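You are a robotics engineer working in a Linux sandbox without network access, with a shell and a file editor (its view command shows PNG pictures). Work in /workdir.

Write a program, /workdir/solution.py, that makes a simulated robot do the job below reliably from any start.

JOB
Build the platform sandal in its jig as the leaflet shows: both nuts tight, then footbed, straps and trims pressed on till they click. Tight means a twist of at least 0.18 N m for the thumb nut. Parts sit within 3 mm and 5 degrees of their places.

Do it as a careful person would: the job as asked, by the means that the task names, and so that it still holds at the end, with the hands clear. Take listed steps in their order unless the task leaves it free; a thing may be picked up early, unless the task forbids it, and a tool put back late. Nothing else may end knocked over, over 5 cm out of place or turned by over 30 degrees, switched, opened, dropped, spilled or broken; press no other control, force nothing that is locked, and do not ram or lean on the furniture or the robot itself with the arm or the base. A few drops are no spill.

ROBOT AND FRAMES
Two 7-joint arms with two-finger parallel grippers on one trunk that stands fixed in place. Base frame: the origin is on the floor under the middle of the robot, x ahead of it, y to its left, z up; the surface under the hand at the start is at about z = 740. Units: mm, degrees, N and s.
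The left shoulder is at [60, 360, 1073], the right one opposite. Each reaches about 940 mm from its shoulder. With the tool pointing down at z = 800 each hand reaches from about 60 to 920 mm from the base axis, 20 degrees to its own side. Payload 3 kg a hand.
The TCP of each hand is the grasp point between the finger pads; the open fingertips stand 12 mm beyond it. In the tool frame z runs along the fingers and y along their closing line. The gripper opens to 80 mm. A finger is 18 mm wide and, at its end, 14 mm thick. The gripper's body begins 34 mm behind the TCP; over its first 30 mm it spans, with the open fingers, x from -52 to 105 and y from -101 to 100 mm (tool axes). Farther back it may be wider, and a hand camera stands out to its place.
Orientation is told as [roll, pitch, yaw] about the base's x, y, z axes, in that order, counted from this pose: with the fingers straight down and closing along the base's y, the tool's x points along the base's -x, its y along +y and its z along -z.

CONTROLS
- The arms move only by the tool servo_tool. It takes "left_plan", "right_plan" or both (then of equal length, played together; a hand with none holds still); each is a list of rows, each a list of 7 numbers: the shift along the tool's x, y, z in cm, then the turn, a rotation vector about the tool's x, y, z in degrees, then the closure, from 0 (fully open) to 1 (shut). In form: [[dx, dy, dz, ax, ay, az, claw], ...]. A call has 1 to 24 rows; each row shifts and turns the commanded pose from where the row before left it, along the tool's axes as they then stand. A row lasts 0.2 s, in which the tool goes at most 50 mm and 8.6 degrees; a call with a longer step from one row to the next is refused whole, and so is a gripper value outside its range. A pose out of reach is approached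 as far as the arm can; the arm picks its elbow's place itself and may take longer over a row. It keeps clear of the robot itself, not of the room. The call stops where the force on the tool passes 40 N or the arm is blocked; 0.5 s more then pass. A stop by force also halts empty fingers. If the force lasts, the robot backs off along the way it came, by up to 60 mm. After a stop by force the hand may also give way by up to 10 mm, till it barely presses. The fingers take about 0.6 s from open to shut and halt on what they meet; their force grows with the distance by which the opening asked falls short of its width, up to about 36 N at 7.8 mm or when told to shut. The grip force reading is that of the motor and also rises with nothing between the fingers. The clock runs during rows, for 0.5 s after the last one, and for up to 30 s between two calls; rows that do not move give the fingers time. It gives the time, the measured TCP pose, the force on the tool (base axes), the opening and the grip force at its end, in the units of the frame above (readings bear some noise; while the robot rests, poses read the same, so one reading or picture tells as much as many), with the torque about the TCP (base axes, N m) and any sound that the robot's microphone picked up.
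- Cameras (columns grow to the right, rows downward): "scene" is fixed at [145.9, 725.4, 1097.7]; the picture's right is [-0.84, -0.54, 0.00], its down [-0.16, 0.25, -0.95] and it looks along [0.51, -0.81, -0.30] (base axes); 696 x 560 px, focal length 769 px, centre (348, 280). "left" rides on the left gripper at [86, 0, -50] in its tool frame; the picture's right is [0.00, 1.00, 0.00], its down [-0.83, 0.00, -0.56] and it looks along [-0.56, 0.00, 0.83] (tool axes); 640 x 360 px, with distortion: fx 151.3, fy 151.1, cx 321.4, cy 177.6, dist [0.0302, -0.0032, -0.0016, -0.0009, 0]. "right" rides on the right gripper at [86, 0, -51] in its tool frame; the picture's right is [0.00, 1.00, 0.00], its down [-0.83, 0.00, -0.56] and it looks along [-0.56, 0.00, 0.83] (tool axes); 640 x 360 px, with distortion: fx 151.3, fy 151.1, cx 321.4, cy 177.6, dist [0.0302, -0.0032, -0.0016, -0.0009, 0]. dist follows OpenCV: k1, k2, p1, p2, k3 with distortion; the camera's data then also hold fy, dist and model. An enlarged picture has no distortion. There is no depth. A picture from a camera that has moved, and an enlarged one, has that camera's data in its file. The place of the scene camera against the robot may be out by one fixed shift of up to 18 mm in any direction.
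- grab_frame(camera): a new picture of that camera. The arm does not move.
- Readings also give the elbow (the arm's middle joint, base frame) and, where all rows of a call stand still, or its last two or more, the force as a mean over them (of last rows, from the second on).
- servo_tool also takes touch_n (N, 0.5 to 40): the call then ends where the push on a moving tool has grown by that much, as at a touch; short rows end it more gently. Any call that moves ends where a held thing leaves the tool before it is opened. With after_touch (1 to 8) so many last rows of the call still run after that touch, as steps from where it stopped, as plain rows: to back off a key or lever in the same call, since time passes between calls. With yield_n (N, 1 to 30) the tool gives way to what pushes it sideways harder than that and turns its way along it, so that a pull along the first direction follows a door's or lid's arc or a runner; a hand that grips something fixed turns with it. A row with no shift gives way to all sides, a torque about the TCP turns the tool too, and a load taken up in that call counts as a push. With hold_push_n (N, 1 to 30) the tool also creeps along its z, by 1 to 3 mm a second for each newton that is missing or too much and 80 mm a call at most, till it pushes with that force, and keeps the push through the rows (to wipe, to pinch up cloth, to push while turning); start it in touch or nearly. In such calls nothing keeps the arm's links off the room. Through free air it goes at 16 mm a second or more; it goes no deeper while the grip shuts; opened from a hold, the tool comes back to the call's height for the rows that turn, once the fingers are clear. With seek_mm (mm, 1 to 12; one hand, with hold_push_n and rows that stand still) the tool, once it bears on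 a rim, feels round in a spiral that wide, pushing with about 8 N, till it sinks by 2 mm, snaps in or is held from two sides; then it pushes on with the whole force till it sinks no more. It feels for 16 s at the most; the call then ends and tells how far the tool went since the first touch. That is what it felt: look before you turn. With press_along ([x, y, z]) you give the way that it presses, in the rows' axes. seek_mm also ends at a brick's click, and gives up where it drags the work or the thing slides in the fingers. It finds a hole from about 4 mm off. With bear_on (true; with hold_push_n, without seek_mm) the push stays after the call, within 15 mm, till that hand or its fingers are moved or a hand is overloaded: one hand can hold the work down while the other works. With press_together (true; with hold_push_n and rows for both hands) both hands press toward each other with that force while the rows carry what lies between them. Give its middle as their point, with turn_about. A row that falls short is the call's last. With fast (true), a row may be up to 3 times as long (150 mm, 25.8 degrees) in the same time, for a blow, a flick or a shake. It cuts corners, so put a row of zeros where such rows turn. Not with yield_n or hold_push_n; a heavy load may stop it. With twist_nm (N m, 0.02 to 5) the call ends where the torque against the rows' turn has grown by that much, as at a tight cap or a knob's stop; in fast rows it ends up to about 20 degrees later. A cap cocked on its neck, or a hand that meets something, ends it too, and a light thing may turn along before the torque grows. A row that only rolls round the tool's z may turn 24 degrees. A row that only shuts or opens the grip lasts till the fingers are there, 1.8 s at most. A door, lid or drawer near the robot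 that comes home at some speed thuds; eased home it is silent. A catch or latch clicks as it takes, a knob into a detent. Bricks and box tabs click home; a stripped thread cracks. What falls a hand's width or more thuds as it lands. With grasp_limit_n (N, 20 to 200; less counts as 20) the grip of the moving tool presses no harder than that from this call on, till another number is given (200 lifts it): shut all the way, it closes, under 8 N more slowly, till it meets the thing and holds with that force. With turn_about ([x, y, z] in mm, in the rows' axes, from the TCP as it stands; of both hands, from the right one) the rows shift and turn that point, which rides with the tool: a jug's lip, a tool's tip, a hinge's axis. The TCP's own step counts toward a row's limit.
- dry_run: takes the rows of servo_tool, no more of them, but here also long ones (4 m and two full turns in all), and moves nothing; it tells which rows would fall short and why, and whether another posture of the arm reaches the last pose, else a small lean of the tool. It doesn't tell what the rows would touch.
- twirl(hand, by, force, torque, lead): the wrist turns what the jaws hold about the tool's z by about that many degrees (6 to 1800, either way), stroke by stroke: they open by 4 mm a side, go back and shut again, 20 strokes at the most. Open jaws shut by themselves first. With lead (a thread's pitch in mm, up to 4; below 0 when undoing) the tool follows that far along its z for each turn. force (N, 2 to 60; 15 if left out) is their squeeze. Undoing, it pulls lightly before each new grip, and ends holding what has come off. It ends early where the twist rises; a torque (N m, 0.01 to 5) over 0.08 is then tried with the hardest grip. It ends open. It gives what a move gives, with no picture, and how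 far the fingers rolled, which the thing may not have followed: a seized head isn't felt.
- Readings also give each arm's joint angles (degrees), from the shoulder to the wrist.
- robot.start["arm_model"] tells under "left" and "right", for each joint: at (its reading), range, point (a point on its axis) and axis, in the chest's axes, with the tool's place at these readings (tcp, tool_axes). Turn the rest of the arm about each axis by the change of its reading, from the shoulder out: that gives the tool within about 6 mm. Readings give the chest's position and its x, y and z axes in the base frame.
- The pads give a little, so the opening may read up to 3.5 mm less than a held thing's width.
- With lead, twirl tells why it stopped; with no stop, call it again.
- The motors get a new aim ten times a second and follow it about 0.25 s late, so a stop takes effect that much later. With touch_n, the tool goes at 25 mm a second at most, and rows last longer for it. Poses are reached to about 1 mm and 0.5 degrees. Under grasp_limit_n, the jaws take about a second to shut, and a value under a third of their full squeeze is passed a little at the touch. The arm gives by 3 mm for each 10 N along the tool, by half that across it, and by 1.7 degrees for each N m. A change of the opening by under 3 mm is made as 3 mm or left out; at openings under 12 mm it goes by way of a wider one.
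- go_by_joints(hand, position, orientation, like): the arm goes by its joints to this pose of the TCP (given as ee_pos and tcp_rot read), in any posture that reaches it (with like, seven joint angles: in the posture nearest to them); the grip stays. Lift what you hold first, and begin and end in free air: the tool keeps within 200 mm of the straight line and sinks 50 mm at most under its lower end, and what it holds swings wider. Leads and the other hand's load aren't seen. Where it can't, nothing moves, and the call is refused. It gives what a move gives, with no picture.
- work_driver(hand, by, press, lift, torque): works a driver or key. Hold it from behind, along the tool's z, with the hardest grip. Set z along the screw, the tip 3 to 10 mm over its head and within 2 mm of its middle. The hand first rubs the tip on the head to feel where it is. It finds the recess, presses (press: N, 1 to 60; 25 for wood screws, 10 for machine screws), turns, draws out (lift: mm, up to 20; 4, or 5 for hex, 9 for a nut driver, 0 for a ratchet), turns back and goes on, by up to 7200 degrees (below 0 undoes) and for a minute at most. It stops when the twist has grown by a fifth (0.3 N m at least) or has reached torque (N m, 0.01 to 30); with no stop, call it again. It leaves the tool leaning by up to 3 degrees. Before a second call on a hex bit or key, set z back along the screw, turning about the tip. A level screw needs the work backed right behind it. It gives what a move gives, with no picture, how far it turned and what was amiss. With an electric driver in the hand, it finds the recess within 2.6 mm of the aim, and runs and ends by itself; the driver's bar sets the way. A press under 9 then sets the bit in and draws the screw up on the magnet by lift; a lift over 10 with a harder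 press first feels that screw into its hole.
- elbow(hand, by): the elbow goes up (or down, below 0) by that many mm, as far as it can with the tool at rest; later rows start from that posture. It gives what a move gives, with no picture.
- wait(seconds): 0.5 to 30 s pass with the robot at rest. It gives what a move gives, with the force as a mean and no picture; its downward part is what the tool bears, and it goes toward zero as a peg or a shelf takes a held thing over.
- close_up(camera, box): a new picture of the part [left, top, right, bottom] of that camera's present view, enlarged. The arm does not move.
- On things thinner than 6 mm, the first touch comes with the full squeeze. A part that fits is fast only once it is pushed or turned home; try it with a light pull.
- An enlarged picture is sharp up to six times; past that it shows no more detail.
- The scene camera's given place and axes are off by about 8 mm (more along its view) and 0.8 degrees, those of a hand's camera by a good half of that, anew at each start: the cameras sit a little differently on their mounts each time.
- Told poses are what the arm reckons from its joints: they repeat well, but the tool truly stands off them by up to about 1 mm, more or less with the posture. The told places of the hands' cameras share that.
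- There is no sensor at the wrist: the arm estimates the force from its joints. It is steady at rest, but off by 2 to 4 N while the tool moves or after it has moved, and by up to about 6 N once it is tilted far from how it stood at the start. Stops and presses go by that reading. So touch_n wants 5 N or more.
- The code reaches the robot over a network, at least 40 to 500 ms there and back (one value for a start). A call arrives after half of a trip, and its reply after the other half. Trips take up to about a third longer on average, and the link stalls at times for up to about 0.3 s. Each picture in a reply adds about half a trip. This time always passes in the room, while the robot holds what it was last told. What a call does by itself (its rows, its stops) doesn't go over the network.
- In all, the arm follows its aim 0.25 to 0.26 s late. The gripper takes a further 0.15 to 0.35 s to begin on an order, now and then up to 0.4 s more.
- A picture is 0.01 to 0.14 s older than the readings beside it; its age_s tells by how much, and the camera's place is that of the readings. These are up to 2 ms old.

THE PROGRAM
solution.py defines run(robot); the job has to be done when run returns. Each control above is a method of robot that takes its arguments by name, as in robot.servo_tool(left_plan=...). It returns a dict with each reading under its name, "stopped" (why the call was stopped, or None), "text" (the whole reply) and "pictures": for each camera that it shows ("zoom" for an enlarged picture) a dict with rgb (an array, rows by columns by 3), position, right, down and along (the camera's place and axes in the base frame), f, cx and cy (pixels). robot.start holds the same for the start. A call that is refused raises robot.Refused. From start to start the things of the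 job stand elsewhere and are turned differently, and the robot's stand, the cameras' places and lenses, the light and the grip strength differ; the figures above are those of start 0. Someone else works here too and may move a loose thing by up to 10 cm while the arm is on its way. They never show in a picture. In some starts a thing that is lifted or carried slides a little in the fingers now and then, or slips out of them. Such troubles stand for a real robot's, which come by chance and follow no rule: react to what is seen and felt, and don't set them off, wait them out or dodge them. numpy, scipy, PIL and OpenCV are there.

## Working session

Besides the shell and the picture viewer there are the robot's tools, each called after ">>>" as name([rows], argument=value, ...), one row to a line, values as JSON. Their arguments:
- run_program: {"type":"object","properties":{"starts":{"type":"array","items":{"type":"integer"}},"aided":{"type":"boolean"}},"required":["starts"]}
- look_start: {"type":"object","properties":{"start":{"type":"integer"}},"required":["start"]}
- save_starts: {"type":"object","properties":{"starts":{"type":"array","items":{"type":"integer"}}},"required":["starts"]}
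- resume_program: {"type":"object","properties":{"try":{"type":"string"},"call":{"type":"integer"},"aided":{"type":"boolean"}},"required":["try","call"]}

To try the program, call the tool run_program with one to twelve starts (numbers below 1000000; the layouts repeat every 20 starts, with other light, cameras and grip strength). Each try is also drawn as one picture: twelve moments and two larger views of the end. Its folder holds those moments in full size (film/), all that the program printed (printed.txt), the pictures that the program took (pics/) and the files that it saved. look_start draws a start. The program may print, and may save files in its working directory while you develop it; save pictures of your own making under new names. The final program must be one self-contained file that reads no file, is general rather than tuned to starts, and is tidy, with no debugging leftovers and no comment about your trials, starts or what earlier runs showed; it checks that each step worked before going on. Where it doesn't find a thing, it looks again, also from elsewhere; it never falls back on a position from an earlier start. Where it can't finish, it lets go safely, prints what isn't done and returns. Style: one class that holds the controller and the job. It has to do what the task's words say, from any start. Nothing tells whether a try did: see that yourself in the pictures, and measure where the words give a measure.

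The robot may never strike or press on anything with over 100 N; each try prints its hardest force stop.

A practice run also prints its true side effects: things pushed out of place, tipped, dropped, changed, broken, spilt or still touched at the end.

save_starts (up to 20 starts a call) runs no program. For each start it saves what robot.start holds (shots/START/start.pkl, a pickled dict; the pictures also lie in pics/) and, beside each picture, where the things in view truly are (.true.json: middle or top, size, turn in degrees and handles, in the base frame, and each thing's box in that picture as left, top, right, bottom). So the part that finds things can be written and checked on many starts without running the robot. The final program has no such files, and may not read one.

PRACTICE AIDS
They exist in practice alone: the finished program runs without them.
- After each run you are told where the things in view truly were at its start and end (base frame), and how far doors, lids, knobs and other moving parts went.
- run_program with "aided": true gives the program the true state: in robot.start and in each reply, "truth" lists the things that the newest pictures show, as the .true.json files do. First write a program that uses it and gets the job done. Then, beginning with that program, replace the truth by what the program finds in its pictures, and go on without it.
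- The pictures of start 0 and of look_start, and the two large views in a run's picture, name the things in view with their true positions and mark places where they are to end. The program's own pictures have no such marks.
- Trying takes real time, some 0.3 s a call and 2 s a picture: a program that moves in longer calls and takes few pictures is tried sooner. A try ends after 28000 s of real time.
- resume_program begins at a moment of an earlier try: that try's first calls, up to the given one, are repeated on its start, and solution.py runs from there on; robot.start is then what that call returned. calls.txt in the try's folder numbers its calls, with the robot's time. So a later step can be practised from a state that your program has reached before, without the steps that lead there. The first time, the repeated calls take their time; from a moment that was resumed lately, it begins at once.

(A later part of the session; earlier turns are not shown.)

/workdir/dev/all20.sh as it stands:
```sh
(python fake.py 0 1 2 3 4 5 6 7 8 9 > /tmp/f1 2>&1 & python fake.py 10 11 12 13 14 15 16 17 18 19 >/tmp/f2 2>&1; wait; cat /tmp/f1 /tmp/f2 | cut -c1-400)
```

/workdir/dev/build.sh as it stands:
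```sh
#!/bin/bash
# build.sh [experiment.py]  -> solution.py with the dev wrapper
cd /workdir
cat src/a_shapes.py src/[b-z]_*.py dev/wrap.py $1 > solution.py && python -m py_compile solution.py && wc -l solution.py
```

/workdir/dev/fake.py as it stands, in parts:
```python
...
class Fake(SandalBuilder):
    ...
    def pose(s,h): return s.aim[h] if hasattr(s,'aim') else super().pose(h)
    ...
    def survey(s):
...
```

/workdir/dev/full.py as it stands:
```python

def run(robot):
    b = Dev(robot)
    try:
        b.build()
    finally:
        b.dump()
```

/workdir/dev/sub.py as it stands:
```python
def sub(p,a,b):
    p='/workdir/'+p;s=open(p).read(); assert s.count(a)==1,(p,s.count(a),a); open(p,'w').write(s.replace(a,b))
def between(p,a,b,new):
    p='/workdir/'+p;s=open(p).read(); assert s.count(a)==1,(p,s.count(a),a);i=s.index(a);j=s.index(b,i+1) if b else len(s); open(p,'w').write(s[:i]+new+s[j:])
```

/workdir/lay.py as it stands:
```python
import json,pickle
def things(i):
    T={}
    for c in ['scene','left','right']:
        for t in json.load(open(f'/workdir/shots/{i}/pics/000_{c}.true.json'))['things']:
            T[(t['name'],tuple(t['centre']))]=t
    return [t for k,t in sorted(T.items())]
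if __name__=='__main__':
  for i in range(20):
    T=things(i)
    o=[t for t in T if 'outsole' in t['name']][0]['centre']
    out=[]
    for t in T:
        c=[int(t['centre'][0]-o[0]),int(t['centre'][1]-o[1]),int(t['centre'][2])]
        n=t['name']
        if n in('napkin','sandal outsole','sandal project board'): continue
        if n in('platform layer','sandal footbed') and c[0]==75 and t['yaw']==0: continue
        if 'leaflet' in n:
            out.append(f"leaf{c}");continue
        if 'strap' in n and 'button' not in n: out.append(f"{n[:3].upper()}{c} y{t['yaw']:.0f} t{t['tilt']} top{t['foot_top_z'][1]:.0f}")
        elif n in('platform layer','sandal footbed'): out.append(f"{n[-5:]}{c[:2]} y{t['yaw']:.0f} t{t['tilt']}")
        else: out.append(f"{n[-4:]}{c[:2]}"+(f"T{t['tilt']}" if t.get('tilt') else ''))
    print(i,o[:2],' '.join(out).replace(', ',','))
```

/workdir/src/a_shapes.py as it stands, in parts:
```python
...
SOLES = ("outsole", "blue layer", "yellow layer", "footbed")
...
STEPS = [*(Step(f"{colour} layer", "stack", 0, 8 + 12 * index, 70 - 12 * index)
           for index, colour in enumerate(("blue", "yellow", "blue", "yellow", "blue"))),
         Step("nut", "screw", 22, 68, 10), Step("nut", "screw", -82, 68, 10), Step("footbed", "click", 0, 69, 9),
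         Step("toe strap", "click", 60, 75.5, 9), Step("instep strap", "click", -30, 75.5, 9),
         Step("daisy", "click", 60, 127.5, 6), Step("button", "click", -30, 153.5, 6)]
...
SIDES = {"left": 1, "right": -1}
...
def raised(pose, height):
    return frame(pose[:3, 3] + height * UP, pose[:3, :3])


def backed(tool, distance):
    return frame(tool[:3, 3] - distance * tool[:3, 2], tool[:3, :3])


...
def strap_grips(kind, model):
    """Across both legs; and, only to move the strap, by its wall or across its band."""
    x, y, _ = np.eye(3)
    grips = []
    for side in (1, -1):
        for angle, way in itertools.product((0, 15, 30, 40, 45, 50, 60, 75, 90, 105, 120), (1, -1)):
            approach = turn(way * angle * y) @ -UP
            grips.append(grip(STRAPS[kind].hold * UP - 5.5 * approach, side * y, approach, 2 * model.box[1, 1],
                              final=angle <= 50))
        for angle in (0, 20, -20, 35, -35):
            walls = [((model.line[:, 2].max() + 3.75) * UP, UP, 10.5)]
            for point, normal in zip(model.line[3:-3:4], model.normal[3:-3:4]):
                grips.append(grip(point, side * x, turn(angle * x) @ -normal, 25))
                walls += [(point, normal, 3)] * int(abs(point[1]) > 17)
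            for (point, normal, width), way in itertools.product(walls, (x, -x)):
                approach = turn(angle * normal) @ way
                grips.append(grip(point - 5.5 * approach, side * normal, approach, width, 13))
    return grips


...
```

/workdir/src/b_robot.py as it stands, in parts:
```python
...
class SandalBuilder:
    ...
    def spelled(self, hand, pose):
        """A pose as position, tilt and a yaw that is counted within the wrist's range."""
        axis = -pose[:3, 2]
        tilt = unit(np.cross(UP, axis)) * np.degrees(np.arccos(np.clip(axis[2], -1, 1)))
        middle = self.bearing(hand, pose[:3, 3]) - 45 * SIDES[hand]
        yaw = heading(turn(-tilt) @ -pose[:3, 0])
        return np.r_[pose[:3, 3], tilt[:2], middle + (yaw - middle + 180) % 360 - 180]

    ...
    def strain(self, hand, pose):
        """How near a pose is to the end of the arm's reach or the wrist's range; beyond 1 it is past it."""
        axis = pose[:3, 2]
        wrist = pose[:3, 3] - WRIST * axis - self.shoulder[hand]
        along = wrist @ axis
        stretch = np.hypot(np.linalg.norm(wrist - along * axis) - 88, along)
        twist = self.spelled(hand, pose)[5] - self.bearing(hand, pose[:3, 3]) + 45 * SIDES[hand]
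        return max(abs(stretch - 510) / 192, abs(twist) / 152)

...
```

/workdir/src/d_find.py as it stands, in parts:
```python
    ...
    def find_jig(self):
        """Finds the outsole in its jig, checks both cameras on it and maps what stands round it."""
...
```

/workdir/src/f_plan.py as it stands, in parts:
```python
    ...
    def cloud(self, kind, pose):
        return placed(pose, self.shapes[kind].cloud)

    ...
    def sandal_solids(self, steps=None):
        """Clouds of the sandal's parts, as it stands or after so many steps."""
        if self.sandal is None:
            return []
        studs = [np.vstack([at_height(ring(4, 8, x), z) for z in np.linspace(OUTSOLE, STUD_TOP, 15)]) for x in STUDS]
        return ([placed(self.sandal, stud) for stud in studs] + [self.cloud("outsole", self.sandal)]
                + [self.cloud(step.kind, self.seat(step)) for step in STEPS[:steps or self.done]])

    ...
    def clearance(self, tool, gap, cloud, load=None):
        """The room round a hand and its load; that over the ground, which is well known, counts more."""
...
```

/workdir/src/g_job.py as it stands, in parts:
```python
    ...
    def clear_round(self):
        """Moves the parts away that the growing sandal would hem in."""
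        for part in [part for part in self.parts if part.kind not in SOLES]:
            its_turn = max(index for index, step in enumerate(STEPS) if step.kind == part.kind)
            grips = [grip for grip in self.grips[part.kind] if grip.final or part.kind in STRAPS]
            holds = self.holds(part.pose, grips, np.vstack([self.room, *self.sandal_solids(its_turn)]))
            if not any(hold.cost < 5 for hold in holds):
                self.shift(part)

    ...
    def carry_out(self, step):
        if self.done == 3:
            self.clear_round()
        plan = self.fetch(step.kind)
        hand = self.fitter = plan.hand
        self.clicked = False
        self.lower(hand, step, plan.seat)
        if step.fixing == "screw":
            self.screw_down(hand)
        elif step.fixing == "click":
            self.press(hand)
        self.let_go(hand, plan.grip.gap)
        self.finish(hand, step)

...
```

```bash
cd /workdir/dev && cat > /tmp/e.py <<'E'
from sub import *
sub('src/g_job.py','''        if self.done == 3:
            self.clear_round()''','''        if self.done >= 3:
            self.clear_round()''')
sub('src/g_job.py','''if part.kind not in SOLES]:
            its_turn''','''if part.kind not in (*SOLES, STEPS[self.done].kind)]:
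            its_turn''')
E
python - < /tmp/e.py && bash all20.sh
```

```text
0 29s r:blu r:yel l:blu r:but/15 > l:yel l:blu r:nut l:nut drag/0 r:foo l:toeW/20(16) > r:toe/45 r:insW/20(14) > l:ins/50 r:dai r:but
1 34s r:blu r:yel l:blu r:but > l:yel l:blu r:nut l:nut drag/0 r:foo l:toeW/20(16) > r:toe/45 r:insW(10) > l:ins/45 r:dai r:but
2 15s r:blu r:yel l:blu r:nut/15 > r:yel l:blu r:nut r:nut drag/0 r:foo r:toeW/20(12) > r:toe/45 r:insW/20(12) > l:ins/45 r:dai r:but
3 41s r:blu r:yel l:blu r:but > r:nut > l:yel l:blu r:nut(9) r:nut drag/0 r:foo l:toeW/20(19) > r:toe/45(11) r:ins/15 r:dai r:but
4 30s r:blu r:yel l:blu r:dai > r:nut > l:yel l:blu r:nut r:nut drag/0 r:foo r:insW(18) > r:toe/15 r:ins > l:ins/45 r:dai r:but
5 14s r:blu r:yel l:blu r:yel drag/0 l:blu r:nut(9) r:nut drag/0 r:foo r:toeW/20(15) > r:toe/45 r:insW(10) > l:ins/45 r:dai r:but
6 30s r:blu r:yel l:blu r:insW/20(14) > r:nut > l:yel drag/0 l:blu r:nut(10) r:nut drag/0 r:foo r:toe/15 r:ins > l:ins/45 r:dai r:but
7 30s r:blu r:yel l:blu r:but > r:yel l:blu r:nut r:nut drag/0 r:foo r:toe/15 r:insW > l:ins/40 r:dai r:but
8 67s r:blu r:yel l:blu r:dai/15 > r:but/15 > r:nut > l:nut/15 > l:yel l:blu r:nut l:nut drag/0 r:foo [Step 9: no hand can take the toe strap where it lies.]
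9 32s l:blu r:yel r:blu r:insW/20(12) > r:nut > r:nut/15 > l:yel drag/0 l:blu l:nut r:nut drag/0 r:foo r:toe/15 r:ins > l:ins/45 r:dai r:but
10 11s r:blu r:yel l:blu l:yel l:blu r:nut(10) l:nut drag/0 r:foo l:toe/15 r:insW/20(12) > l:ins/45 r:dai r:but
11 30s r:blu r:yel l:blu r:insW(16) > r:nut > r:yel drag/0 l:blu r:nut r:nut drag/0 r:foo r:toe/15 r:ins > l:ins/45 r:dai r:but
12 58s r:blu r:yel l:blu r:but > r:nut > r:nut/15 > l:yel drag/0 l:blu l:nut r:nut drag/0 r:foo l:toeW(13) > r:toe/45 r:ins(9) > l:ins/45 r:dai r:but
13 30s r:blu r:yel l:blu r:but > r:nut > l:yel drag/0 l:blu r:nut r:nut drag/12 r:foo l:toe/15(16) > r:toe/45(11) r:ins/15(12) > l:ins/40 r:dai r:but
14 39s r:blu r:yel l:blu r:dai > r:but > l:yel l:blu l:nut(9) r:nut drag/0 r:foo r:ins/15(10) > r:toe/15 l:ins/45 r:dai r:but
15 33s r:blu r:yel l:blu r:but/24(12) > r:nut > l:yel l:blu r:nut r:nut drag/0 r:foo l:toeW/20(17) > r:toe/45 r:insW(11) > !strain1.08['fetch', 'reach_for', 'travel'][ 519.  253.  914.    0.  -26. -106.][ 532.  135.  837.    0.  -45. -180.] l:ins/45 r:dai r:but
16 22s r:blu r:yel l:blu l:yel l:blu l:nut r:nut/15(14) > r:nut drag/0 r:foo l:toeW/20(18) > r:toe/45(11) r:ins/15 r:dai r:but
17 28s r:blu r:yel l:blu r:nut/15(10) > l:yel drag/0 l:blu r:nut r:nut(12) > r:nut drag/0 r:foo r:toeW/20(15) > r:toe/45 r:insW/20(13) > l:ins/45 r:dai r:but
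18 15s r:blu r:yel l:blu r:dai > r:yel l:blu r:nut r:nut drag/0 r:foo r:toeW(13) > r:toe/45 r:insW(9) > l:ins/45 r:dai r:but
19 36s r:blu r:yel l:blu r:but > l:yel l:blu r:nut r:nut drag/0 r:foo r:toeW(13) > r:toe/45 r:insW(10) > l:ins/45 r:dai r:but
```

```bash
cd /workdir/dev && cat > /tmp/a.py <<'E'
from fake import *
f=Fake(8);f.find_jig();f.survey()
part=[p for p in f.parts if p.kind=='toe strap'][0]
for done in (0,3,5,8):
  f.done=done
  sand=np.vstack(f.sandal_solids())
  print('done',done)
  rows=[]
  for hand in SIDES:
    for g in f.grips['toe strap']:
        T=part.pose@g.pose
        if T[2,2]>-0.57: continue
        st=max(f.strain(hand, pose) for pose in (T, backed(T, 100), raised(T, 110)))
        if st>1.0: continue
        ps=(T, *(backed(T, d) for d in (15, 35, 65, 100)), *(raised(T, h) for h in (20, 50, 100)))
        r=[min(f.clearance(p,g.gap,c) for p in ps) for c in (f.room,sand,f.cloud(part.kind,part.pose))]
        rows.append((min(r),hand,round(st,2),g.width,f.spelled(hand,T).round(),np.round(r,1)))
  for r in sorted(rows,key=lambda r:-r[0])[:5]: print(r)
E
python - < /tmp/a.py
```

```text
done 0
(np.float64(-1.4507051613672388), 'left', np.float64(0.98), np.float64(69.99977658793351), array([ 859.,   28.,  778.,    0.,  -40., -180.]), array([30. , -1.5,  5. ]))
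(np.float64(-10.266287656551242), 'left', np.float64(0.95), np.float64(69.99977658793351), array([ 859.,   28.,  777.,    0.,  -45., -180.]), array([ 30. , -10.3,   5. ]))
(np.float64(-17.78223559116526), 'left', np.float64(0.94), np.float64(69.99977658793351), array([ 859.,   28.,  777.,    0.,  -50., -180.]), array([ 30. , -17.8,   5. ]))
(np.float64(-33.6420920561697), 'left', np.float64(0.89), 3, array([ 858.,   61.,  769.,    3.,  -55., -182.]), array([  3.1, -33.6,  -4.4]))
(np.float64(-61.76918447442449), 'left', np.float64(0.98), np.float64(69.99977658793351), array([859.,  28., 778.,   0., -40.,   0.]), array([-61.8, -61.8, -61.8]))
done 3
(np.float64(-1.4507051613672388), 'left', np.float64(0.98), np.float64(69.99977658793351), array([ 859.,   28.,  778.,    0.,  -40., -180.]), array([30. , -1.5,  5. ]))
(np.float64(-10.266287656551242), 'left', np.float64(0.95), np.float64(69.99977658793351), array([ 859.,   28.,  777.,    0.,  -45., -180.]), array([ 30. , -10.3,   5. ]))
(np.float64(-18.6968002610757), 'left', np.float64(0.94), np.float64(69.99977658793351), array([ 859.,   28.,  777.,    0.,  -50., -180.]), array([ 30. , -18.7,   5. ]))
(np.float64(-38.53330055657798), 'left', np.float64(0.89), 3, array([ 858.,   61.,  769.,    3.,  -55., -182.]), array([  3.1, -38.5,  -4.4]))
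(np.float64(-61.76918447442449), 'left', np.float64(0.98), np.float64(69.99977658793351), array([859.,  28., 778.,   0., -40.,   0.]), array([-61.8, -61.8, -61.8]))
done 5
(np.float64(-11.294261496968346), 'left', np.float64(0.98), np.float64(69.99977658793351), array([ 859.,   28.,  778.,    0.,  -40., -180.]), array([ 30. , -11.3,   5. ]))
(np.float64(-24.324216193496838), 'left', np.float64(0.95), np.float64(69.99977658793351), array([ 859.,   28.,  777.,    0.,  -45., -180.]), array([ 30. , -24.3,   5. ]))
(np.float64(-37.344541088674696), 'left', np.float64(0.94), np.float64(69.99977658793351), array([ 859.,   28.,  777.,    0.,  -50., -180.]), array([ 30. , -37.3,   5. ]))
(np.float64(-51.91006249511253), 'left', np.float64(0.89), 3, array([ 858.,   61.,  769.,    3.,  -55., -182.]), array([  3.1, -51.9,  -4.4]))
(np.float64(-61.76918447442449), 'left', np.float64(0.98), np.float64(69.99977658793351), array([859.,  28., 778.,   0., -40.,   0.]), array([-61.8, -61.8, -61.8]))
done 8
(np.float64(-24.992082099138802), 'left', np.float64(0.98), np.float64(69.99977658793351), array([ 859.,   28.,  778.,    0.,  -40., -180.]), array([ 30., -25.,   5.]))
(np.float64(-38.336370005855926), 'left', np.float64(0.95), np.float64(69.99977658793351), array([ 859.,   28.,  777.,    0.,  -45., -180.]), array([ 30. , -38.3,   5. ]))
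(np.float64(-49.847126495765444), 'left', np.float64(0.94), np.float64(69.99977658793351), array([ 859.,   28.,  777.,    0.,  -50., -180.]), array([ 30. , -49.8,   5. ]))
(np.float64(-51.972764540929035), 'left', np.float64(0.89), 3, array([ 858.,   61.,  769.,    3.,  -55., -182.]), array([  3.1, -52. ,  -4.4]))
(np.float64(-61.76918447442449), 'left', np.float64(0.98), np.float64(69.99977658793351), array([859.,  28., 778.,   0., -40.,   0.]), array([-61.8, -61.8, -61.8]))
```

```bash
cd /workdir/dev && cat > /tmp/e.py <<'E'
from sub import *
sub('src/a_shapes.py','(0, 15, 30, 40, 45, 50, 60,','(0, 15, 25, 30, 35, 40, 45, 50, 60,')
sub('src/b_robot.py','abs(stretch - 510) / 192','abs(stretch - 513) / 195')
E
python - < /tmp/e.py && python fake.py 8 && bash build.sh dev/full.py
```

```text
8 83s r:blu r:yel l:blu r:dai/15 > r:but/15 > r:nut > l:nut/15 > l:toe/35 > l:yel l:blu r:nut l:toe/2 > l:nut drag/0 r:foo l:toe r:ins/15(13) > l:ins/45 r:dai r:but
1462 solution.py
```

>>> run_program(starts=[20,21,23,24,25,26,27,28,29,30,31,35], aided=true)

```text
start 20: the program ran to its end; ended at 1490 s after 778 calls; force stops 0; side effects: none; picture: runs/021_start20/film.png
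truly, at the start (base frame, mm): platform layer middle [655.0, 210.0, 756.0], turned 0.0 degrees; platform layer middle [655.0, -260.0, 756.0], turned 0.0 degrees; platform layer middle [655.0, -370.0, 756.0], turned 0.0 degrees; platform layer middle [655.0, 100.0, 756.0], turned 0.0 degrees; platform layer middle [655.0, 320.0, 756.0], turned 0.0 degrees; thumb nut middle [690.0, 10.0, 755.0], turned 90.0 degrees; thumb nut middle [690.0, -170.0, 755.0], turned 90.0 degrees; sandal footbed middle [655.0, -480.0, 758.0], turned 0.0 degrees; toe strap middle [796.0, -20.0, 763.0], turned -24.0 degrees; instep strap middle [773.0, -100.0, 763.0], turned -179.0 degrees; daisy trim middle [690.0, -52.0, 758.0], turned 90.0 degrees; strap button middle [646.0, -154.0, 757.0], turned 84.0 degrees; sandal outsole middle [580.0, -80.0, 789.0], turned -90.0 degrees; sandal project board middle [655.0, -80.0, 748.0], turned -90.0 degrees; napkin middle [640.0, 511.0, 756.0], its own corners [[776.0, 510.0, 741.0], [677.0, 470.0, 742.0], [550.0, 572.0, 741.0], [656.0, 633.0, 741.0]], 31% lying open; sandal leaflet middle [925.0, -80.0, 873.0], turned -90.0 degrees
truly, at the end (base frame, mm): platform layer middle [583.0, -81.0, 791.0], turned -94.0 degrees; platform layer middle [582.0, -81.0, 803.0], turned -94.0 degrees; platform layer middle [583.0, -81.0, 767.0], turned -93.0 degrees; platform layer middle [583.0, -80.0, 779.0], turned -93.0 degrees; platform layer middle [581.0, -81.0, 815.0], turned -94.0 degrees; thumb nut middle [586.0, 0.0, 828.0], turned 132.0 degrees; thumb nut middle [579.0, -104.0, 826.0], turned 16.0 degrees; sandal footbed middle [580.0, -82.0, 830.0], turned -93.0 degrees; toe strap middle [576.0, -142.0, 856.0], turned -93.0 degrees;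 instep strap middle [581.0, -53.0, 871.0], turned 87.0 degrees; daisy trim middle [655.0, -295.0, 758.0], turned -82.0 degrees; strap button middle [646.0, -153.0, 757.0], turned 84.0 degrees; napkin middle [640.0, 511.0, 756.0], its own corners [[776.0, 510.0, 741.0], [677.0, 470.0, 742.0], [550.0, 572.0, 741.0], [656.0, 633.0, 741.0]], 31% lying open; blue t-shirt middle [680.0, -695.0, 776.0], its own corners (two of the hem, then the upper outer ends) [[675.0, -616.0, 745.0], [683.0, -688.0, 745.0], [581.0, -744.0, 745.0], [756.0, -640.0, 745.0]], the middle of its top edge [657.0, -779.0, 749.0], 20% lying open; laundry tub middle [670.0, -692.0, 785.0], turned 0.0 degrees; sandal outsole middle [582.0, -81.0, 792.0], turned -94.0 degrees
Step 11: the right arm did not get through (out of reach).
Step 11: the daisy did not click home.
Step 11: the right arm did not get through (stopped in row 3 (right hand): the held thing left the tool; the commanded pose is now the measured one).
Step 11: the daisy would not go onto its seat.
Step 11: the right arm did not get through (stopped in row 3 (right hand): the held thing left the tool; the commanded pose is now the measured one).
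Step 11: the daisy would not go onto its seat.
Not fitted: daisy, button.
calls 778 clock 1490.3 real 2549 cpu 81

start 21: the program ran to its end; ended at 1125 s after 554 calls; force stops 1, the hardest at 40 N; side effects: none; picture: runs/021_start21/film.png
truly, at the start (base frame, mm): platform layer middle [655.0, 210.0, 756.0], turned 0.0 degrees; platform layer middle [655.0, -260.0, 756.0], turned 0.0 degrees; platform layer middle [655.0, -370.0, 756.0], turned 0.0 degrees; platform layer middle [655.0, 100.0, 756.0], turned 0.0 degrees; platform layer middle [682.0, 325.0, 756.0], turned 179.0 degrees; thumb nut middle [690.0, 10.0, 755.0], turned 90.0 degrees; thumb nut middle [690.0, -170.0, 755.0], turned 90.0 degrees; sandal footbed middle [655.0, -480.0, 758.0], turned 0.0 degrees; toe strap middle [776.0, -42.0, 763.0], turned -50.0 degrees; instep strap middle [763.0, -111.0, 763.0], turned -108.0 degrees; daisy trim middle [690.0, -52.0, 758.0], turned 90.0 degrees; strap button middle [668.0, -104.0, 757.0], turned 0.0 degrees; sandal outsole middle [580.0, -80.0, 789.0], turned -90.0 degrees; sandal project board middle [655.0, -80.0, 748.0], turned -90.0 degrees; napkin middle [641.0, 511.0, 756.0], its own corners [[777.0, 509.0, 741.0], [677.0, 469.0, 742.0], [551.0, 572.0, 741.0], [657.0, 633.0, 741.0]], 31% lying open
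truly, at the end (base frame, mm): platform layer middle [580.0, -80.0, 788.0], turned -90.0 degrees; platform layer middle [580.0, -81.0, 776.0], turned -90.0 degrees; platform layer middle [580.0, -81.0, 764.0], turned -90.0 degrees; platform layer middle [579.0, -80.0, 800.0], turned -90.0 degrees; platform layer middle [579.0, -80.0, 812.0], turned -90.0 degrees; thumb nut middle [581.0, 1.0, 823.0], turned 93.0 degrees; thumb nut middle [580.0, -103.0, 823.0], turned -28.0 degrees; sandal footbed middle [580.0, -81.0, 827.0], turned -91.0 degrees; toe strap middle [579.0, -140.0, 854.0], turned -91.0 degrees; instep strap middle [580.0, -51.0, 867.0], turned 89.0 degrees; daisy trim middle [579.0, -140.0, 886.0], turned -91.0 degrees; strap button middle [580.0, -51.0, 911.0], turned -45.0 degrees; napkin middle [641.0, 511.0, 756.0], its own corners [[777.0, 509.0, 741.0], [677.0, 469.0, 742.0], [551.0, 572.0, 741.0], [657.0, 633.0, 741.0]], 31% lying open; blue t-shirt middle [679.0, -695.0, 776.0], its own corners (two of the hem, then the upper outer ends) [[675.0, -616.0, 745.0], [683.0, -688.0, 745.0], [581.0, -744.0, 745.0], [756.0, -640.0, 745.0]], the middle of its top edge [656.0, -779.0, 749.0], 20% lying open; laundry tub middle [670.0, -692.0, 785.0], turned 0.0 degrees; sandal outsole middle [580.0, -81.0, 789.0], turned -90.0 degrees
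Step 6: the fingers missed the nut.
Step 9: the right arm did not get through (out of reach).
The sandal is built.
calls 554 clock 1125.3 real 2091 cpu 85

start 23: the program ran to its end; ended at 1035 s after 525 calls; force stops 0; side effects: none; picture: runs/021_start23/film.png
truly, at the start (base frame, mm): platform layer middle [655.0, 260.0, 756.0], turned 0.0 degrees; platform layer middle [655.0, -210.0, 756.0], turned 0.0 degrees; platform layer middle [655.0, -320.0, 756.0], turned 0.0 degrees; platform layer middle [655.0, 150.0, 756.0], turned 0.0 degrees; platform layer middle [655.0, 370.0, 756.0], turned 0.0 degrees; thumb nut middle [655.0, 56.0, 755.0], turned 175.0 degrees; thumb nut middle [690.0, -120.0, 755.0], turned 90.0 degrees; sandal footbed middle [655.0, -430.0, 758.0], turned 0.0 degrees; toe strap middle [756.0, 13.0, 763.0], turned 162.0 degrees; instep strap middle [763.0, -88.0, 791.0], turned 0.0 degrees; daisy trim middle [690.0, -2.0, 758.0], turned 90.0 degrees; strap button middle [648.0, -113.0, 757.0], turned -85.0 degrees; sandal outsole middle [580.0, -30.0, 789.0], turned -90.0 degrees; sandal project board middle [655.0, -30.0, 748.0], turned -90.0 degrees; napkin middle [641.0, 561.0, 756.0], its own corners [[777.0, 559.0, 741.0], [677.0, 519.0, 742.0], [551.0, 622.0, 741.0], [657.0, 683.0, 741.0]], 31% lying open
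truly, at the end (base frame, mm): platform layer middle [582.0, -33.0, 791.0], turned -93.0 degrees; platform layer middle [582.0, -32.0, 779.0], turned -93.0 degrees; platform layer middle [583.0, -32.0, 767.0], turned -93.0 degrees; platform layer middle [582.0, -33.0, 803.0], turned -93.0 degrees; platform layer middle [582.0, -34.0, 815.0], turned -93.0 degrees; thumb nut middle [586.0, 49.0, 828.0], turned 56.0 degrees; thumb nut middle [580.0, -55.0, 826.0], turned 139.0 degrees; sandal footbed middle [581.0, -33.0, 830.0], turned -93.0 degrees; toe strap middle [576.0, -94.0, 856.0], turned -94.0 degrees; instep strap middle [581.0, -4.0, 871.0], turned 86.0 degrees; daisy trim middle [575.0, -94.0, 887.0], turned -93.0 degrees; strap button middle [656.0, -247.0, 757.0], turned 2.0 degrees; napkin middle [641.0, 561.0, 756.0], its own corners [[777.0, 559.0, 741.0], [677.0, 519.0, 742.0], [551.0, 622.0, 741.0], [657.0, 683.0, 741.0]], 31% lying open; blue t-shirt middle [679.0, -645.0, 776.0], its own corners (two of the hem, then the upper outer ends) [[675.0, -566.0, 745.0], [683.0, -638.0, 745.0], [581.0, -694.0, 745.0], [756.0, -590.0, 745.0]], the middle of its top edge [656.0, -729.0, 749.0], 20% lying open; laundry tub middle [670.0, -642.0, 785.0], turned 0.0 degrees
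Step 11: the daisy does not sit as it should.
Step 11: no daisy was found.
Step 11: the daisy does not sit as it should.
Step 11: the daisy does not sit as it should.
Step 11: the daisy does not sit as it should.
Step 11: the daisy does not sit as it should.
Not fitted: daisy, button.
calls 525 clock 1034.6 real 1994 cpu 76

start 24: the program ran to its end; ended at 1173 s after 517 calls; force stops 0; side effects: none; picture: runs/021_start24/film.png
truly, at the start (base frame, mm): platform layer middle [655.0, 160.0, 756.0], turned 0.0 degrees; platform layer middle [655.0, -310.0, 756.0], turned 0.0 degrees; platform layer middle [655.0, -420.0, 756.0], turned 0.0 degrees; platform layer middle [655.0, 50.0, 756.0], turned 0.0 degrees; platform layer middle [655.0, 270.0, 756.0], turned 0.0 degrees; thumb nut middle [690.0, -40.0, 755.0], turned 90.0 degrees; thumb nut middle [661.0, -224.0, 755.0], turned 88.0 degrees; sandal footbed middle [655.0, -530.0, 758.0], turned 0.0 degrees; toe strap middle [763.0, -72.0, 778.0], turned 0.0 degrees; instep strap middle [770.0, -151.0, 763.0], turned -97.0 degrees; daisy trim middle [657.0, -108.0, 758.0], turned 165.0 degrees; strap button middle [690.0, -158.0, 757.0], turned 90.0 degrees; sandal outsole middle [580.0, -130.0, 789.0], turned -90.0 degrees; sandal project board middle [655.0, -130.0, 748.0], turned -90.0 degrees; napkin middle [641.0, 461.0, 756.0], its own corners [[777.0, 459.0, 741.0], [677.0, 419.0, 742.0], [551.0, 522.0, 741.0], [657.0, 583.0, 741.0]], 31% lying open
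truly, at the end (base frame, mm): platform layer middle [582.0, -131.0, 788.0], turned -90.0 degrees; platform layer middle [581.0, -131.0, 776.0], turned -90.0 degrees; platform layer middle [581.0, -131.0, 764.0], turned -90.0 degrees; platform layer middle [582.0, -131.0, 800.0], turned -90.0 degrees; platform layer middle [581.0, -131.0, 812.0], turned -90.0 degrees; thumb nut middle [581.0, -153.0, 823.0], turned -21.0 degrees; thumb nut middle [581.0, -49.0, 823.0], turned 179.0 degrees; sandal footbed middle [581.0, -131.0, 827.0], turned -90.0 degrees; toe strap middle [581.0, -191.0, 854.0], turned -90.0 degrees; instep strap middle [581.0, -101.0, 867.0], turned 90.0 degrees; daisy trim middle [581.0, -191.0, 886.0], turned -180.0 degrees; strap button middle [581.0, -101.0, 911.0], turned 120.0 degrees; napkin middle [641.0, 461.0, 756.0], its own corners [[777.0, 459.0, 741.0], [677.0, 419.0, 742.0], [551.0, 522.0, 741.0], [657.0, 583.0, 741.0]], 31% lying open; sandal outsole middle [581.0, -131.0, 789.0], turned -90.0 degrees; sandal project board middle [655.0, -130.0, 748.0], turned -90.0 degrees; blue t-shirt middle [679.0, -745.0, 776.0], its own corners (two of the hem, then the upper outer ends) [[675.0, -666.0, 745.0], [683.0, -738.0, 745.0], [581.0, -794.0, 745.0], [756.0, -690.0, 745.0]], the middle of its top edge [656.0, -829.0, 749.0], 20% lying open
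Step 10: the left arm did not get through (out of reach).
The sandal is built.
calls 517 clock 1172.4 real 2042 cpu 96

start 25: the program ran to its end; ended at 941 s after 436 calls; force stops 0; side effects: none; picture: runs/021_start25/film.png
truly, at the start (base frame, mm): platform layer middle [705.0, 110.0, 756.0], turned 0.0 degrees; platform layer middle [705.0, -360.0, 756.0], turned 0.0 degrees; platform layer middle [705.0, -470.0, 756.0], turned 0.0 degrees; platform layer middle [705.0, 0.0, 756.0], turned 0.0 degrees; platform layer middle [749.0, 254.0, 756.0], turned 180.0 degrees; thumb nut middle [737.0, -79.0, 755.0], turned -143.0 degrees; thumb nut middle [727.0, -258.0, 755.0], turned 43.0 degrees; sandal footbed middle [705.0, -580.0, 758.0], turned 0.0 degrees; toe strap middle [830.0, -150.0, 763.0], turned 67.0 degrees; instep strap middle [802.0, -274.0, 763.0], turned -85.0 degrees; daisy trim middle [740.0, -152.0, 758.0], turned 90.0 degrees; strap button middle [740.0, -208.0, 757.0], turned 90.0 degrees; sandal outsole middle [630.0, -180.0, 789.0], turned -90.0 degrees; sandal project board middle [705.0, -180.0, 748.0], turned -90.0 degrees
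truly, at the end (base frame, mm): platform layer middle [629.0, -180.0, 788.0], turned -90.0 degrees; platform layer middle [629.0, -180.0, 776.0], turned -90.0 degrees; platform layer middle [629.0, -180.0, 764.0], turned -90.0 degrees; platform layer middle [629.0, -180.0, 800.0], turned -90.0 degrees; platform layer middle [629.0, -180.0, 812.0], turned -90.0 degrees; thumb nut middle [629.0, -99.0, 823.0], turned 86.0 degrees; thumb nut middle [629.0, -203.0, 823.0], turned -76.0 degrees; sandal footbed middle [629.0, -181.0, 827.0], turned -90.0 degrees; toe strap middle [629.0, -241.0, 854.0], turned -91.0 degrees; instep strap middle [629.0, -151.0, 867.0], turned 89.0 degrees; daisy trim middle [629.0, -241.0, 886.0], turned -91.0 degrees; strap button middle [629.0, -151.0, 911.0], turned 15.0 degrees; napkin middle [691.0, 411.0, 756.0], its own corners [[827.0, 409.0, 741.0], [727.0, 369.0, 742.0], [601.0, 472.0, 741.0], [707.0, 533.0, 741.0]], 31% lying open; sandal outsole middle [629.0, -181.0, 789.0], turned -90.0 degrees; sandal project board middle [705.0, -180.0, 748.0], turned -90.0 degrees
The sandal is built.
calls 436 clock 940.7 real 1955 cpu 41

start 26: the program ran to its end; ended at 1193 s after 532 calls; force stops 0; side effects: none; picture: runs/021_start26/film.png
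truly, at the start (base frame, mm): platform layer middle [655.0, 160.0, 756.0], turned 0.0 degrees; platform layer middle [655.0, -310.0, 756.0], turned 0.0 degrees; platform layer middle [655.0, -420.0, 756.0], turned 0.0 degrees; platform layer middle [655.0, 50.0, 756.0], turned 0.0 degrees; platform layer middle [716.0, 308.0, 756.0], turned -173.0 degrees; thumb nut middle [661.0, -46.0, 755.0], turned -21.0 degrees; thumb nut middle [676.0, -215.0, 755.0], turned 150.0 degrees; sandal footbed middle [655.0, -530.0, 758.0], turned 0.0 degrees; toe strap middle [763.0, -72.0, 778.0], turned 0.0 degrees; instep strap middle [796.0, -212.0, 763.0], turned -5.0 degrees; daisy trim middle [690.0, -102.0, 758.0], turned 90.0 degrees; strap button middle [690.0, -158.0, 757.0], turned 90.0 degrees; sandal outsole middle [580.0, -130.0, 789.0], turned -90.0 degrees; sandal project board middle [655.0, -130.0, 748.0], turned -90.0 degrees; napkin middle [641.0, 461.0, 756.0], its own corners [[777.0, 459.0, 741.0], [677.0, 419.0, 742.0], [551.0, 522.0, 741.0], [657.0, 583.0, 741.0]], 31% lying open
truly, at the end (base frame, mm): platform layer middle [580.0, -130.0, 788.0], turned -90.0 degrees; platform layer middle [581.0, -131.0, 776.0], turned -90.0 degrees; platform layer middle [581.0, -131.0, 764.0], turned -90.0 degrees; platform layer middle [580.0, -130.0, 800.0], turned -90.0 degrees; platform layer middle [580.0, -130.0, 812.0], turned -90.0 degrees; thumb nut middle [580.0, -153.0, 823.0], turned -26.0 degrees; thumb nut middle [580.0, -49.0, 823.0], turned -177.0 degrees; sandal footbed middle [580.0, -131.0, 827.0], turned -90.0 degrees; toe strap middle [580.0, -191.0, 854.0], turned 89.0 degrees; instep strap middle [580.0, -101.0, 867.0], turned 90.0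 degrees; daisy trim middle [580.0, -191.0, 886.0], turned -91.0 degrees; strap button middle [580.0, -101.0, 911.0], turned 15.0 degrees; napkin middle [641.0, 461.0, 756.0], its own corners [[777.0, 459.0, 741.0], [677.0, 419.0, 742.0], [551.0, 522.0, 741.0], [657.0, 583.0, 741.0]], 31% lying open; sandal outsole middle [580.0, -131.0, 789.0], turned -90.0 degrees; sandal project board middle [655.0, -130.0, 748.0], turned -90.0 degrees; blue t-shirt middle [679.0, -745.0, 776.0], its own corners (two of the hem, then the upper outer ends) [[675.0, -666.0, 745.0], [683.0, -738.0, 745.0], [581.0, -794.0, 745.0], [756.0, -690.0, 745.0]], the middle of its top edge [656.0, -829.0, 749.0], 20% lying open
Step 8: the right arm did not get through (stopped in row 7 (right hand): the held thing left the tool; the commanded pose is now the measured one).
Step 9: no toe strap was found.
The sandal is built.
calls 532 clock 1192.8 real 2078 cpu 77

start 27: the program ran to its end; ended at 704 s after 407 calls; force stops 2, the hardest at 40 N; side effects: none; picture: runs/021_start27/film.png
truly, at the start (base frame, mm): platform layer middle [655.0, 110.0, 756.0], turned 0.0 degrees; platform layer middle [655.0, -360.0, 756.0], turned 0.0 degrees; platform layer middle [655.0, -470.0, 756.0], turned 0.0 degrees; platform layer middle [655.0, 0.0, 756.0], turned 0.0 degrees; platform layer middle [655.0, 220.0, 756.0], turned 0.0 degrees; thumb nut middle [672.0, -96.0, 755.0], turned -116.0 degrees; thumb nut middle [690.0, -270.0, 755.0], turned 90.0 degrees; sandal footbed middle [655.0, -580.0, 758.0], turned 0.0 degrees; toe strap middle [763.0, -122.0, 778.0], turned 0.0 degrees; instep strap middle [756.0, -219.0, 763.0], turned 142.0 degrees; daisy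 trim middle [690.0, -152.0, 758.0], turned 90.0 degrees; strap button middle [669.0, -208.0, 757.0], turned 60.0 degrees; sandal outsole middle [580.0, -180.0, 789.0], turned -90.0 degrees; sandal project board middle [655.0, -180.0, 748.0], turned -90.0 degrees; sandal leaflet middle [921.0, -184.0, 873.0], turned -90.0 degrees
truly, at the end (base frame, mm): platform layer middle [580.0, -178.0, 788.0], turned -90.0 degrees; platform layer middle [655.0, -360.0, 756.0], turned 0.0 degrees; platform layer middle [579.0, -178.0, 764.0], turned -90.0 degrees; platform layer middle [580.0, -178.0, 776.0], turned -90.0 degrees; platform layer middle [655.0, 220.0, 756.0], turned 0.0 degrees; thumb nut middle [672.0, -96.0, 755.0], turned -116.0 degrees; thumb nut middle [690.0, -270.0, 755.0], turned 90.0 degrees; sandal footbed middle [655.0, -580.0, 758.0], turned 0.0 degrees; toe strap middle [763.0, -122.0, 778.0], turned 0.0 degrees; instep strap middle [756.0, -219.0, 763.0], turned 149.0 degrees; daisy trim middle [690.0, -152.0, 758.0], turned 90.0 degrees; strap button middle [656.0, 24.0, 757.0], turned 148.0 degrees; napkin middle [640.0, 411.0, 756.0], its own corners [[776.0, 410.0, 741.0], [677.0, 370.0, 742.0], [550.0, 472.0, 741.0], [656.0, 533.0, 741.0]], 31% lying open; sandal outsole middle [580.0, -179.0, 789.0], turned -90.0 degrees; sandal project board middle [655.0, -180.0, 748.0], turned -90.0 degrees
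Step 4: the right arm did not get through (out of reach).
Step 4: the right arm did not get through (out of reach).
Step 4: the button has slipped out of the fingers.
Step 4: the right arm did not get through (out of reach).
Step 4: the right arm did not get through (out of reach).
Step 4: the right arm did not get through (out of reach).
Not fitted: yellow layer, blue layer, nut, nut, footbed, toe strap, instep strap, daisy, button.
calls 407 clock 703.7 real 1114 cpu 298

start 28: the program ran to its end; ended at 1672 s after 728 calls; force stops 0; side effects: none; picture: runs/021_start28/film.png
truly, at the start (base frame, mm): platform layer middle [755.0, 260.0, 756.0], turned 0.0 degrees; platform layer middle [755.0, -210.0, 756.0], turned 0.0 degrees; platform layer middle [755.0, -320.0, 756.0], turned 0.0 degrees; platform layer middle [755.0, 150.0, 756.0], turned 0.0 degrees; platform layer middle [755.0, 370.0, 756.0], turned 0.0 degrees; thumb nut middle [790.0, 60.0, 755.0], turned 90.0 degrees; thumb nut middle [753.0, -118.0, 755.0], turned -77.0 degrees; sandal footbed middle [811.0, -421.0, 758.0], turned -3.0 degrees; toe strap middle [863.0, 28.0, 778.0], turned 0.0 degrees; instep strap middle [852.0, -108.0, 763.0], turned -77.0 degrees; daisy trim middle [775.0, -8.0, 758.0], turned 35.0 degrees; strap button middle [796.0, -77.0, 757.0], turned 100.0 degrees; sandal outsole middle [680.0, -30.0, 789.0], turned -90.0 degrees; sandal project board middle [755.0, -30.0, 748.0], turned -90.0 degrees; napkin middle [741.0, 561.0, 756.0], its own corners [[877.0, 559.0, 741.0], [777.0, 519.0, 742.0], [651.0, 622.0, 741.0], [757.0, 683.0, 741.0]], 31% lying open
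truly, at the end (base frame, mm): platform layer middle [680.0, -30.0, 788.0], turned -90.0 degrees; platform layer middle [680.0, -30.0, 776.0], turned -90.0 degrees; platform layer middle [680.0, -30.0, 764.0], turned -90.0 degrees; platform layer middle [681.0, -31.0, 800.0], turned -90.0 degrees; platform layer middle [680.0, -30.0, 812.0], turned -91.0 degrees; thumb nut middle [681.0, 52.0, 823.0], turned -112.0 degrees; thumb nut middle [680.0, -52.0, 823.0], turned 87.0 degrees; sandal footbed middle [680.0, -30.0, 827.0], turned -91.0 degrees; toe strap middle [679.0, -90.0, 854.0], turned 90.0 degrees; instep strap middle [680.0, 0.0, 867.0], turned 89.0 degrees; daisy trim middle [679.0, -90.0, 886.0], turned -90.0 degrees; strap button middle [680.0, 0.0, 911.0], turned 147.0 degrees; napkin middle [741.0, 561.0, 756.0], its own corners [[877.0, 559.0, 741.0], [777.0, 519.0, 742.0], [651.0, 622.0, 741.0], [757.0, 683.0, 741.0]], 31% lying open; blue t-shirt middle [779.0, -645.0, 776.0], its own corners (two of the hem, then the upper outer ends) [[775.0, -566.0, 745.0], [783.0, -638.0, 745.0], [681.0, -694.0, 745.0], [856.0, -590.0, 745.0]], the middle of its top edge [756.0, -729.0, 749.0], 20% lying open; laundry tub middle [770.0, -642.0, 785.0], turned 0.0 degrees
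Step 2: no yellow layer was found.
Step 2: no yellow layer was found.
Step 4: the yellow layer is not where it was.
Step 4: no yellow layer was found.
Step 4: no yellow layer was found.
The sandal is built.
calls 728 clock 1672.0 real 2522 cpu 187

start 29: the program ran to its end; ended at 76 s after 56 calls; force stops 0; side effects: none; picture: runs/021_start29/film.png
truly, at the start (base frame, mm): platform layer middle [655.0, 160.0, 756.0], turned 0.0 degrees; platform layer middle [655.0, -310.0, 756.0], turned 0.0 degrees; platform layer middle [695.0, -423.0, 756.0], turned 178.0 degrees; platform layer middle [655.0, 50.0, 756.0], turned 0.0 degrees; platform layer middle [592.0, 307.0, 756.0], turned 167.0 degrees; thumb nut middle [653.0, -50.0, 755.0], turned 30.0 degrees; thumb nut middle [660.0, -228.0, 755.0], turned 59.0 degrees; sandal footbed middle [655.0, -530.0, 758.0], turned 0.0 degrees; toe strap middle [763.0, -72.0, 778.0], turned 0.0 degrees; instep strap middle [803.0, -168.0, 761.0], turned -22.0 degrees; daisy trim middle [673.0, -110.0, 758.0], turned -4.0 degrees; strap button middle [690.0, -158.0, 757.0], turned 90.0 degrees; sandal outsole middle [580.0, -130.0, 789.0], turned -90.0 degrees; sandal project board middle [655.0, -130.0, 748.0], turned -90.0 degrees
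truly, at the end (base frame, mm): platform layer middle [655.0, 160.0, 756.0], turned 0.0 degrees; platform layer middle [655.0, -310.0, 756.0], turned 0.0 degrees; platform layer middle [695.0, -423.0, 756.0], turned 178.0 degrees; platform layer middle [655.0, 50.0, 756.0], turned 0.0 degrees; platform layer middle [592.0, 307.0, 756.0], turned 167.0 degrees; thumb nut middle [653.0, -50.0, 755.0], turned 30.0 degrees; thumb nut middle [660.0, -228.0, 755.0], turned 59.0 degrees; sandal footbed middle [655.0, -530.0, 758.0], turned 0.0 degrees; toe strap middle [763.0, -72.0, 778.0], turned 0.0 degrees; instep strap middle [803.0, -168.0, 761.0], turned -22.0 degrees; daisy trim middle [673.0, -110.0, 758.0], turned -4.0 degrees; strap button middle [690.0, -158.0, 757.0], turned 90.0 degrees; napkin middle [640.0, 461.0, 756.0], its own corners [[776.0, 460.0, 741.0], [677.0, 420.0, 742.0], [550.0, 522.0, 741.0], [656.0, 583.0, 741.0]], 31% lying open; sandal outsole middle [580.0, -130.0, 789.0], turned -90.0 degrees; sandal project board middle [655.0, -130.0, 748.0], turned -90.0 degrees; blue t-shirt middle [680.0, -745.0, 776.0], its own corners (two of the hem, then the upper outer ends) [[675.0, -666.0, 745.0], [683.0, -738.0, 745.0], [581.0, -794.0, 745.0], [756.0, -690.0, 745.0]], the middle of its top edge [657.0, -829.0, 749.0], 20% lying open
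Step 1: the left camera can't get a view.
Step 1: the left camera can't get a view.
Step 1: the left camera can't get a view.
Step 1: the left camera can't get a view.
Step 1: the left camera can't get a view.
Step 1: the left camera can't get a view.
Not fitted: blue layer, yellow layer, blue layer, yellow layer, blue layer, nut, nut, footbed, toe strap, instep strap, daisy, button.
calls 56 clock 76.4 real 76 cpu 2

start 30: the program ran to its end; ended at 1606 s after 704 calls; force stops 0; side effects: none; picture: runs/021_start30/film.png
truly, at the start (base frame, mm): platform layer middle [655.0, 260.0, 756.0], turned 0.0 degrees; platform layer middle [655.0, -210.0, 756.0], turned 0.0 degrees; platform layer middle [655.0, -320.0, 756.0], turned 0.0 degrees; platform layer middle [655.0, 150.0, 756.0], turned 0.0 degrees; platform layer middle [655.0, 370.0, 756.0], turned 0.0 degrees; thumb nut middle [697.0, 66.0, 755.0], turned 99.0 degrees; thumb nut middle [676.0, -117.0, 755.0], turned 0.0 degrees; sandal footbed middle [655.0, -430.0, 758.0], turned 0.0 degrees; toe strap middle [763.0, 28.0, 778.0], turned 0.0 degrees; instep strap middle [782.0, -74.0, 763.0], turned -7.0 degrees; daisy trim middle [690.0, -2.0, 758.0], turned 90.0 degrees; strap button middle [690.0, -58.0, 757.0], turned 90.0 degrees; sandal outsole middle [580.0, -30.0, 789.0], turned -90.0 degrees; sandal project board middle [655.0, -30.0, 748.0], turned -90.0 degrees
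truly, at the end (base frame, mm): platform layer middle [580.0, -31.0, 788.0], turned -90.0 degrees; platform layer middle [580.0, -31.0, 800.0], turned -90.0 degrees; platform layer middle [581.0, -30.0, 764.0], turned -90.0 degrees; platform layer middle [580.0, -30.0, 776.0], turned -89.0 degrees; platform layer middle [580.0, -29.0, 812.0], turned -90.0 degrees; thumb nut middle [580.0, -52.0, 823.0], turned 124.0 degrees; thumb nut middle [580.0, 52.0, 823.0], turned 15.0 degrees; sandal footbed middle [580.0, -30.0, 827.0], turned -90.0 degrees; toe strap middle [580.0, -90.0, 854.0], turned -90.0 degrees; instep strap middle [580.0, 0.0, 867.0], turned 90.0 degrees; daisy trim middle [580.0, -90.0, 886.0], turned -90.0 degrees; strap button middle [580.0, 0.0, 911.0], turned 15.0 degrees; napkin middle [641.0, 561.0, 756.0], its own corners [[777.0, 559.0, 741.0], [677.0, 519.0, 742.0], [551.0, 622.0, 741.0], [657.0, 683.0, 741.0]], 31% lying open; blue t-shirt middle [679.0, -645.0, 776.0], its own corners (two of the hem, then the upper outer ends) [[675.0, -566.0, 745.0], [683.0, -638.0, 745.0], [581.0, -694.0, 745.0], [756.0, -590.0, 745.0]], the middle of its top edge [656.0, -729.0, 749.0], 20% lying open; laundry tub middle [670.0, -642.0, 785.0], turned 0.0 degrees
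Step 4: no yellow layer was found.
Step 4: no hand can take the yellow layer where it lies.
Step 7: no nut was found.
Step 7: the nut came off its stud.
Step 9: no hand can take the toe strap where it lies.
Step 9: no hand can take the toe strap where it lies.
The sandal is built.
calls 704 clock 1605.7 real 2740 cpu 126

start 31: the program ran to its end; ended at 937 s after 427 calls; force stops 0; side effects: none; picture: runs/021_start31/film.png
truly, at the start (base frame, mm): platform layer middle [705.0, 110.0, 756.0], turned 0.0 degrees; platform layer middle [705.0, -360.0, 756.0], turned 0.0 degrees; platform layer middle [705.0, -470.0, 756.0], turned 0.0 degrees; platform layer middle [705.0, 0.0, 756.0], turned 0.0 degrees; platform layer middle [702.0, 245.0, 756.0], turned -172.0 degrees; thumb nut middle [735.0, -75.0, 755.0], turned -163.0 degrees; thumb nut middle [705.0, -276.0, 755.0], turned 19.0 degrees; sandal footbed middle [705.0, -580.0, 758.0], turned 0.0 degrees; toe strap middle [813.0, -122.0, 778.0], turned 0.0 degrees; instep strap middle [827.0, -203.0, 763.0], turned 112.0 degrees; daisy trim middle [740.0, -152.0, 758.0], turned 90.0 degrees; strap button middle [740.0, -208.0, 757.0], turned 90.0 degrees; sandal outsole middle [630.0, -180.0, 789.0], turned -90.0 degrees; sandal project board middle [705.0, -180.0, 748.0], turned -90.0 degrees
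truly, at the end (base frame, mm): platform layer middle [631.0, -180.0, 788.0], turned -90.0 degrees; platform layer middle [631.0, -180.0, 776.0], turned -90.0 degrees; platform layer middle [630.0, -180.0, 764.0], turned -91.0 degrees; platform layer middle [630.0, -180.0, 800.0], turned -90.0 degrees; platform layer middle [630.0, -179.0, 812.0], turned -90.0 degrees; thumb nut middle [630.0, -202.0, 823.0], turned 45.0 degrees; thumb nut middle [631.0, -98.0, 823.0], turned 104.0 degrees; sandal footbed middle [630.0, -180.0, 827.0], turned -91.0 degrees; toe strap middle [630.0, -240.0, 854.0], turned -91.0 degrees; instep strap middle [630.0, -150.0, 867.0], turned 89.0 degrees; daisy trim middle [630.0, -240.0, 886.0], turned -91.0 degrees; strap button middle [630.0, -150.0, 911.0], turned 14.0 degrees; napkin middle [690.0, 411.0, 756.0], its own corners [[826.0, 410.0, 741.0], [727.0, 370.0, 742.0], [600.0, 472.0, 741.0], [706.0, 533.0, 741.0]], 31% lying open; sandal outsole middle [630.0, -180.0, 789.0], turned -90.0 degrees; sandal project board middle [705.0, -180.0, 748.0], turned -90.0 degrees
The sandal is built.
calls 427 clock 937.0 real 1904 cpu 44

start 35: the program ran to its end; ended at 1328 s after 739 calls; force stops 0; side effects: none; picture: runs/021_start35/film.png
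truly, at the start (base frame, mm): platform layer middle [705.0, 210.0, 756.0], turned 0.0 degrees; platform layer middle [705.0, -260.0, 756.0], turned 0.0 degrees; platform layer middle [705.0, -370.0, 756.0], turned 0.0 degrees; platform layer middle [705.0, 100.0, 756.0], turned 0.0 degrees; platform layer middle [705.0, 320.0, 756.0], turned 0.0 degrees; thumb nut middle [713.0, -6.0, 755.0], turned 137.0 degrees; thumb nut middle [746.0, -152.0, 755.0], turned 41.0 degrees; sandal footbed middle [705.0, -480.0, 758.0], turned 0.0 degrees; toe strap middle [828.0, 16.0, 763.0], turned -90.0 degrees; instep strap middle [817.0, -109.0, 763.0], turned 79.0 degrees; daisy trim middle [743.0, -70.0, 758.0], turned -109.0 degrees; strap button middle [868.0, -317.0, 747.0], turned -60.0 degrees; sandal outsole middle [630.0, -80.0, 789.0], turned -90.0 degrees; sandal project board middle [705.0, -80.0, 748.0], turned -90.0 degrees; napkin middle [690.0, 511.0, 756.0], its own corners [[826.0, 510.0, 741.0], [727.0, 470.0, 742.0], [600.0, 572.0, 741.0], [706.0, 633.0, 741.0]], 31% lying open
truly, at the end (base frame, mm): platform layer middle [631.0, -80.0, 767.0], turned -91.0 degrees; platform layer middle [630.0, -80.0, 779.0], turned -91.0 degrees; platform layer middle [630.0, -80.0, 791.0], turned -91.0 degrees; platform layer middle [629.0, -81.0, 803.0], turned -91.0 degrees; platform layer middle [629.0, -81.0, 815.0], turned -91.0 degrees; thumb nut middle [630.0, 1.0, 828.0], turned -109.0 degrees; thumb nut middle [628.0, -103.0, 826.0], turned 41.0 degrees; sandal footbed middle [628.0, -82.0, 830.0], turned -91.0 degrees; toe strap middle [626.0, -142.0, 856.0], turned -91.0 degrees; instep strap middle [628.0, -53.0, 871.0], turned 88.0 degrees; daisy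 trim middle [625.0, -143.0, 887.0], turned 108.0 degrees; strap button middle [795.0, -381.0, 757.0], turned -120.0 degrees; napkin middle [690.0, 511.0, 756.0], its own corners [[826.0, 510.0, 741.0], [727.0, 470.0, 742.0], [600.0, 572.0, 741.0], [706.0, 633.0, 741.0]], 31% lying open; blue t-shirt middle [730.0, -695.0, 776.0], its own corners (two of the hem, then the upper outer ends) [[725.0, -616.0, 745.0], [733.0, -688.0, 745.0], [631.0, -744.0, 745.0], [806.0, -640.0, 745.0]], the middle of its top edge [707.0, -779.0, 749.0], 20% lying open; laundry tub middle [720.0, -692.0, 785.0], turned 0.0 degrees; sandal outsole middle [630.0, -81.0, 792.0], turned -91.0 degrees
Step 1: the blue layer has slid too far in the fingers.
Step 11: the right arm did not get through (out of reach).
Step 11: the daisy would not go onto its seat.
Step 11: the right arm did not get through (stopped in row 20 (right hand): the held thing left the tool; the commanded pose is now the measured one).
Step 11: the daisy does not sit as it should.
Step 11: no daisy was found.
Step 11: no daisy was found.
Not fitted: daisy, button.
calls 739 clock 1327.5 real 2361 cpu 77
```

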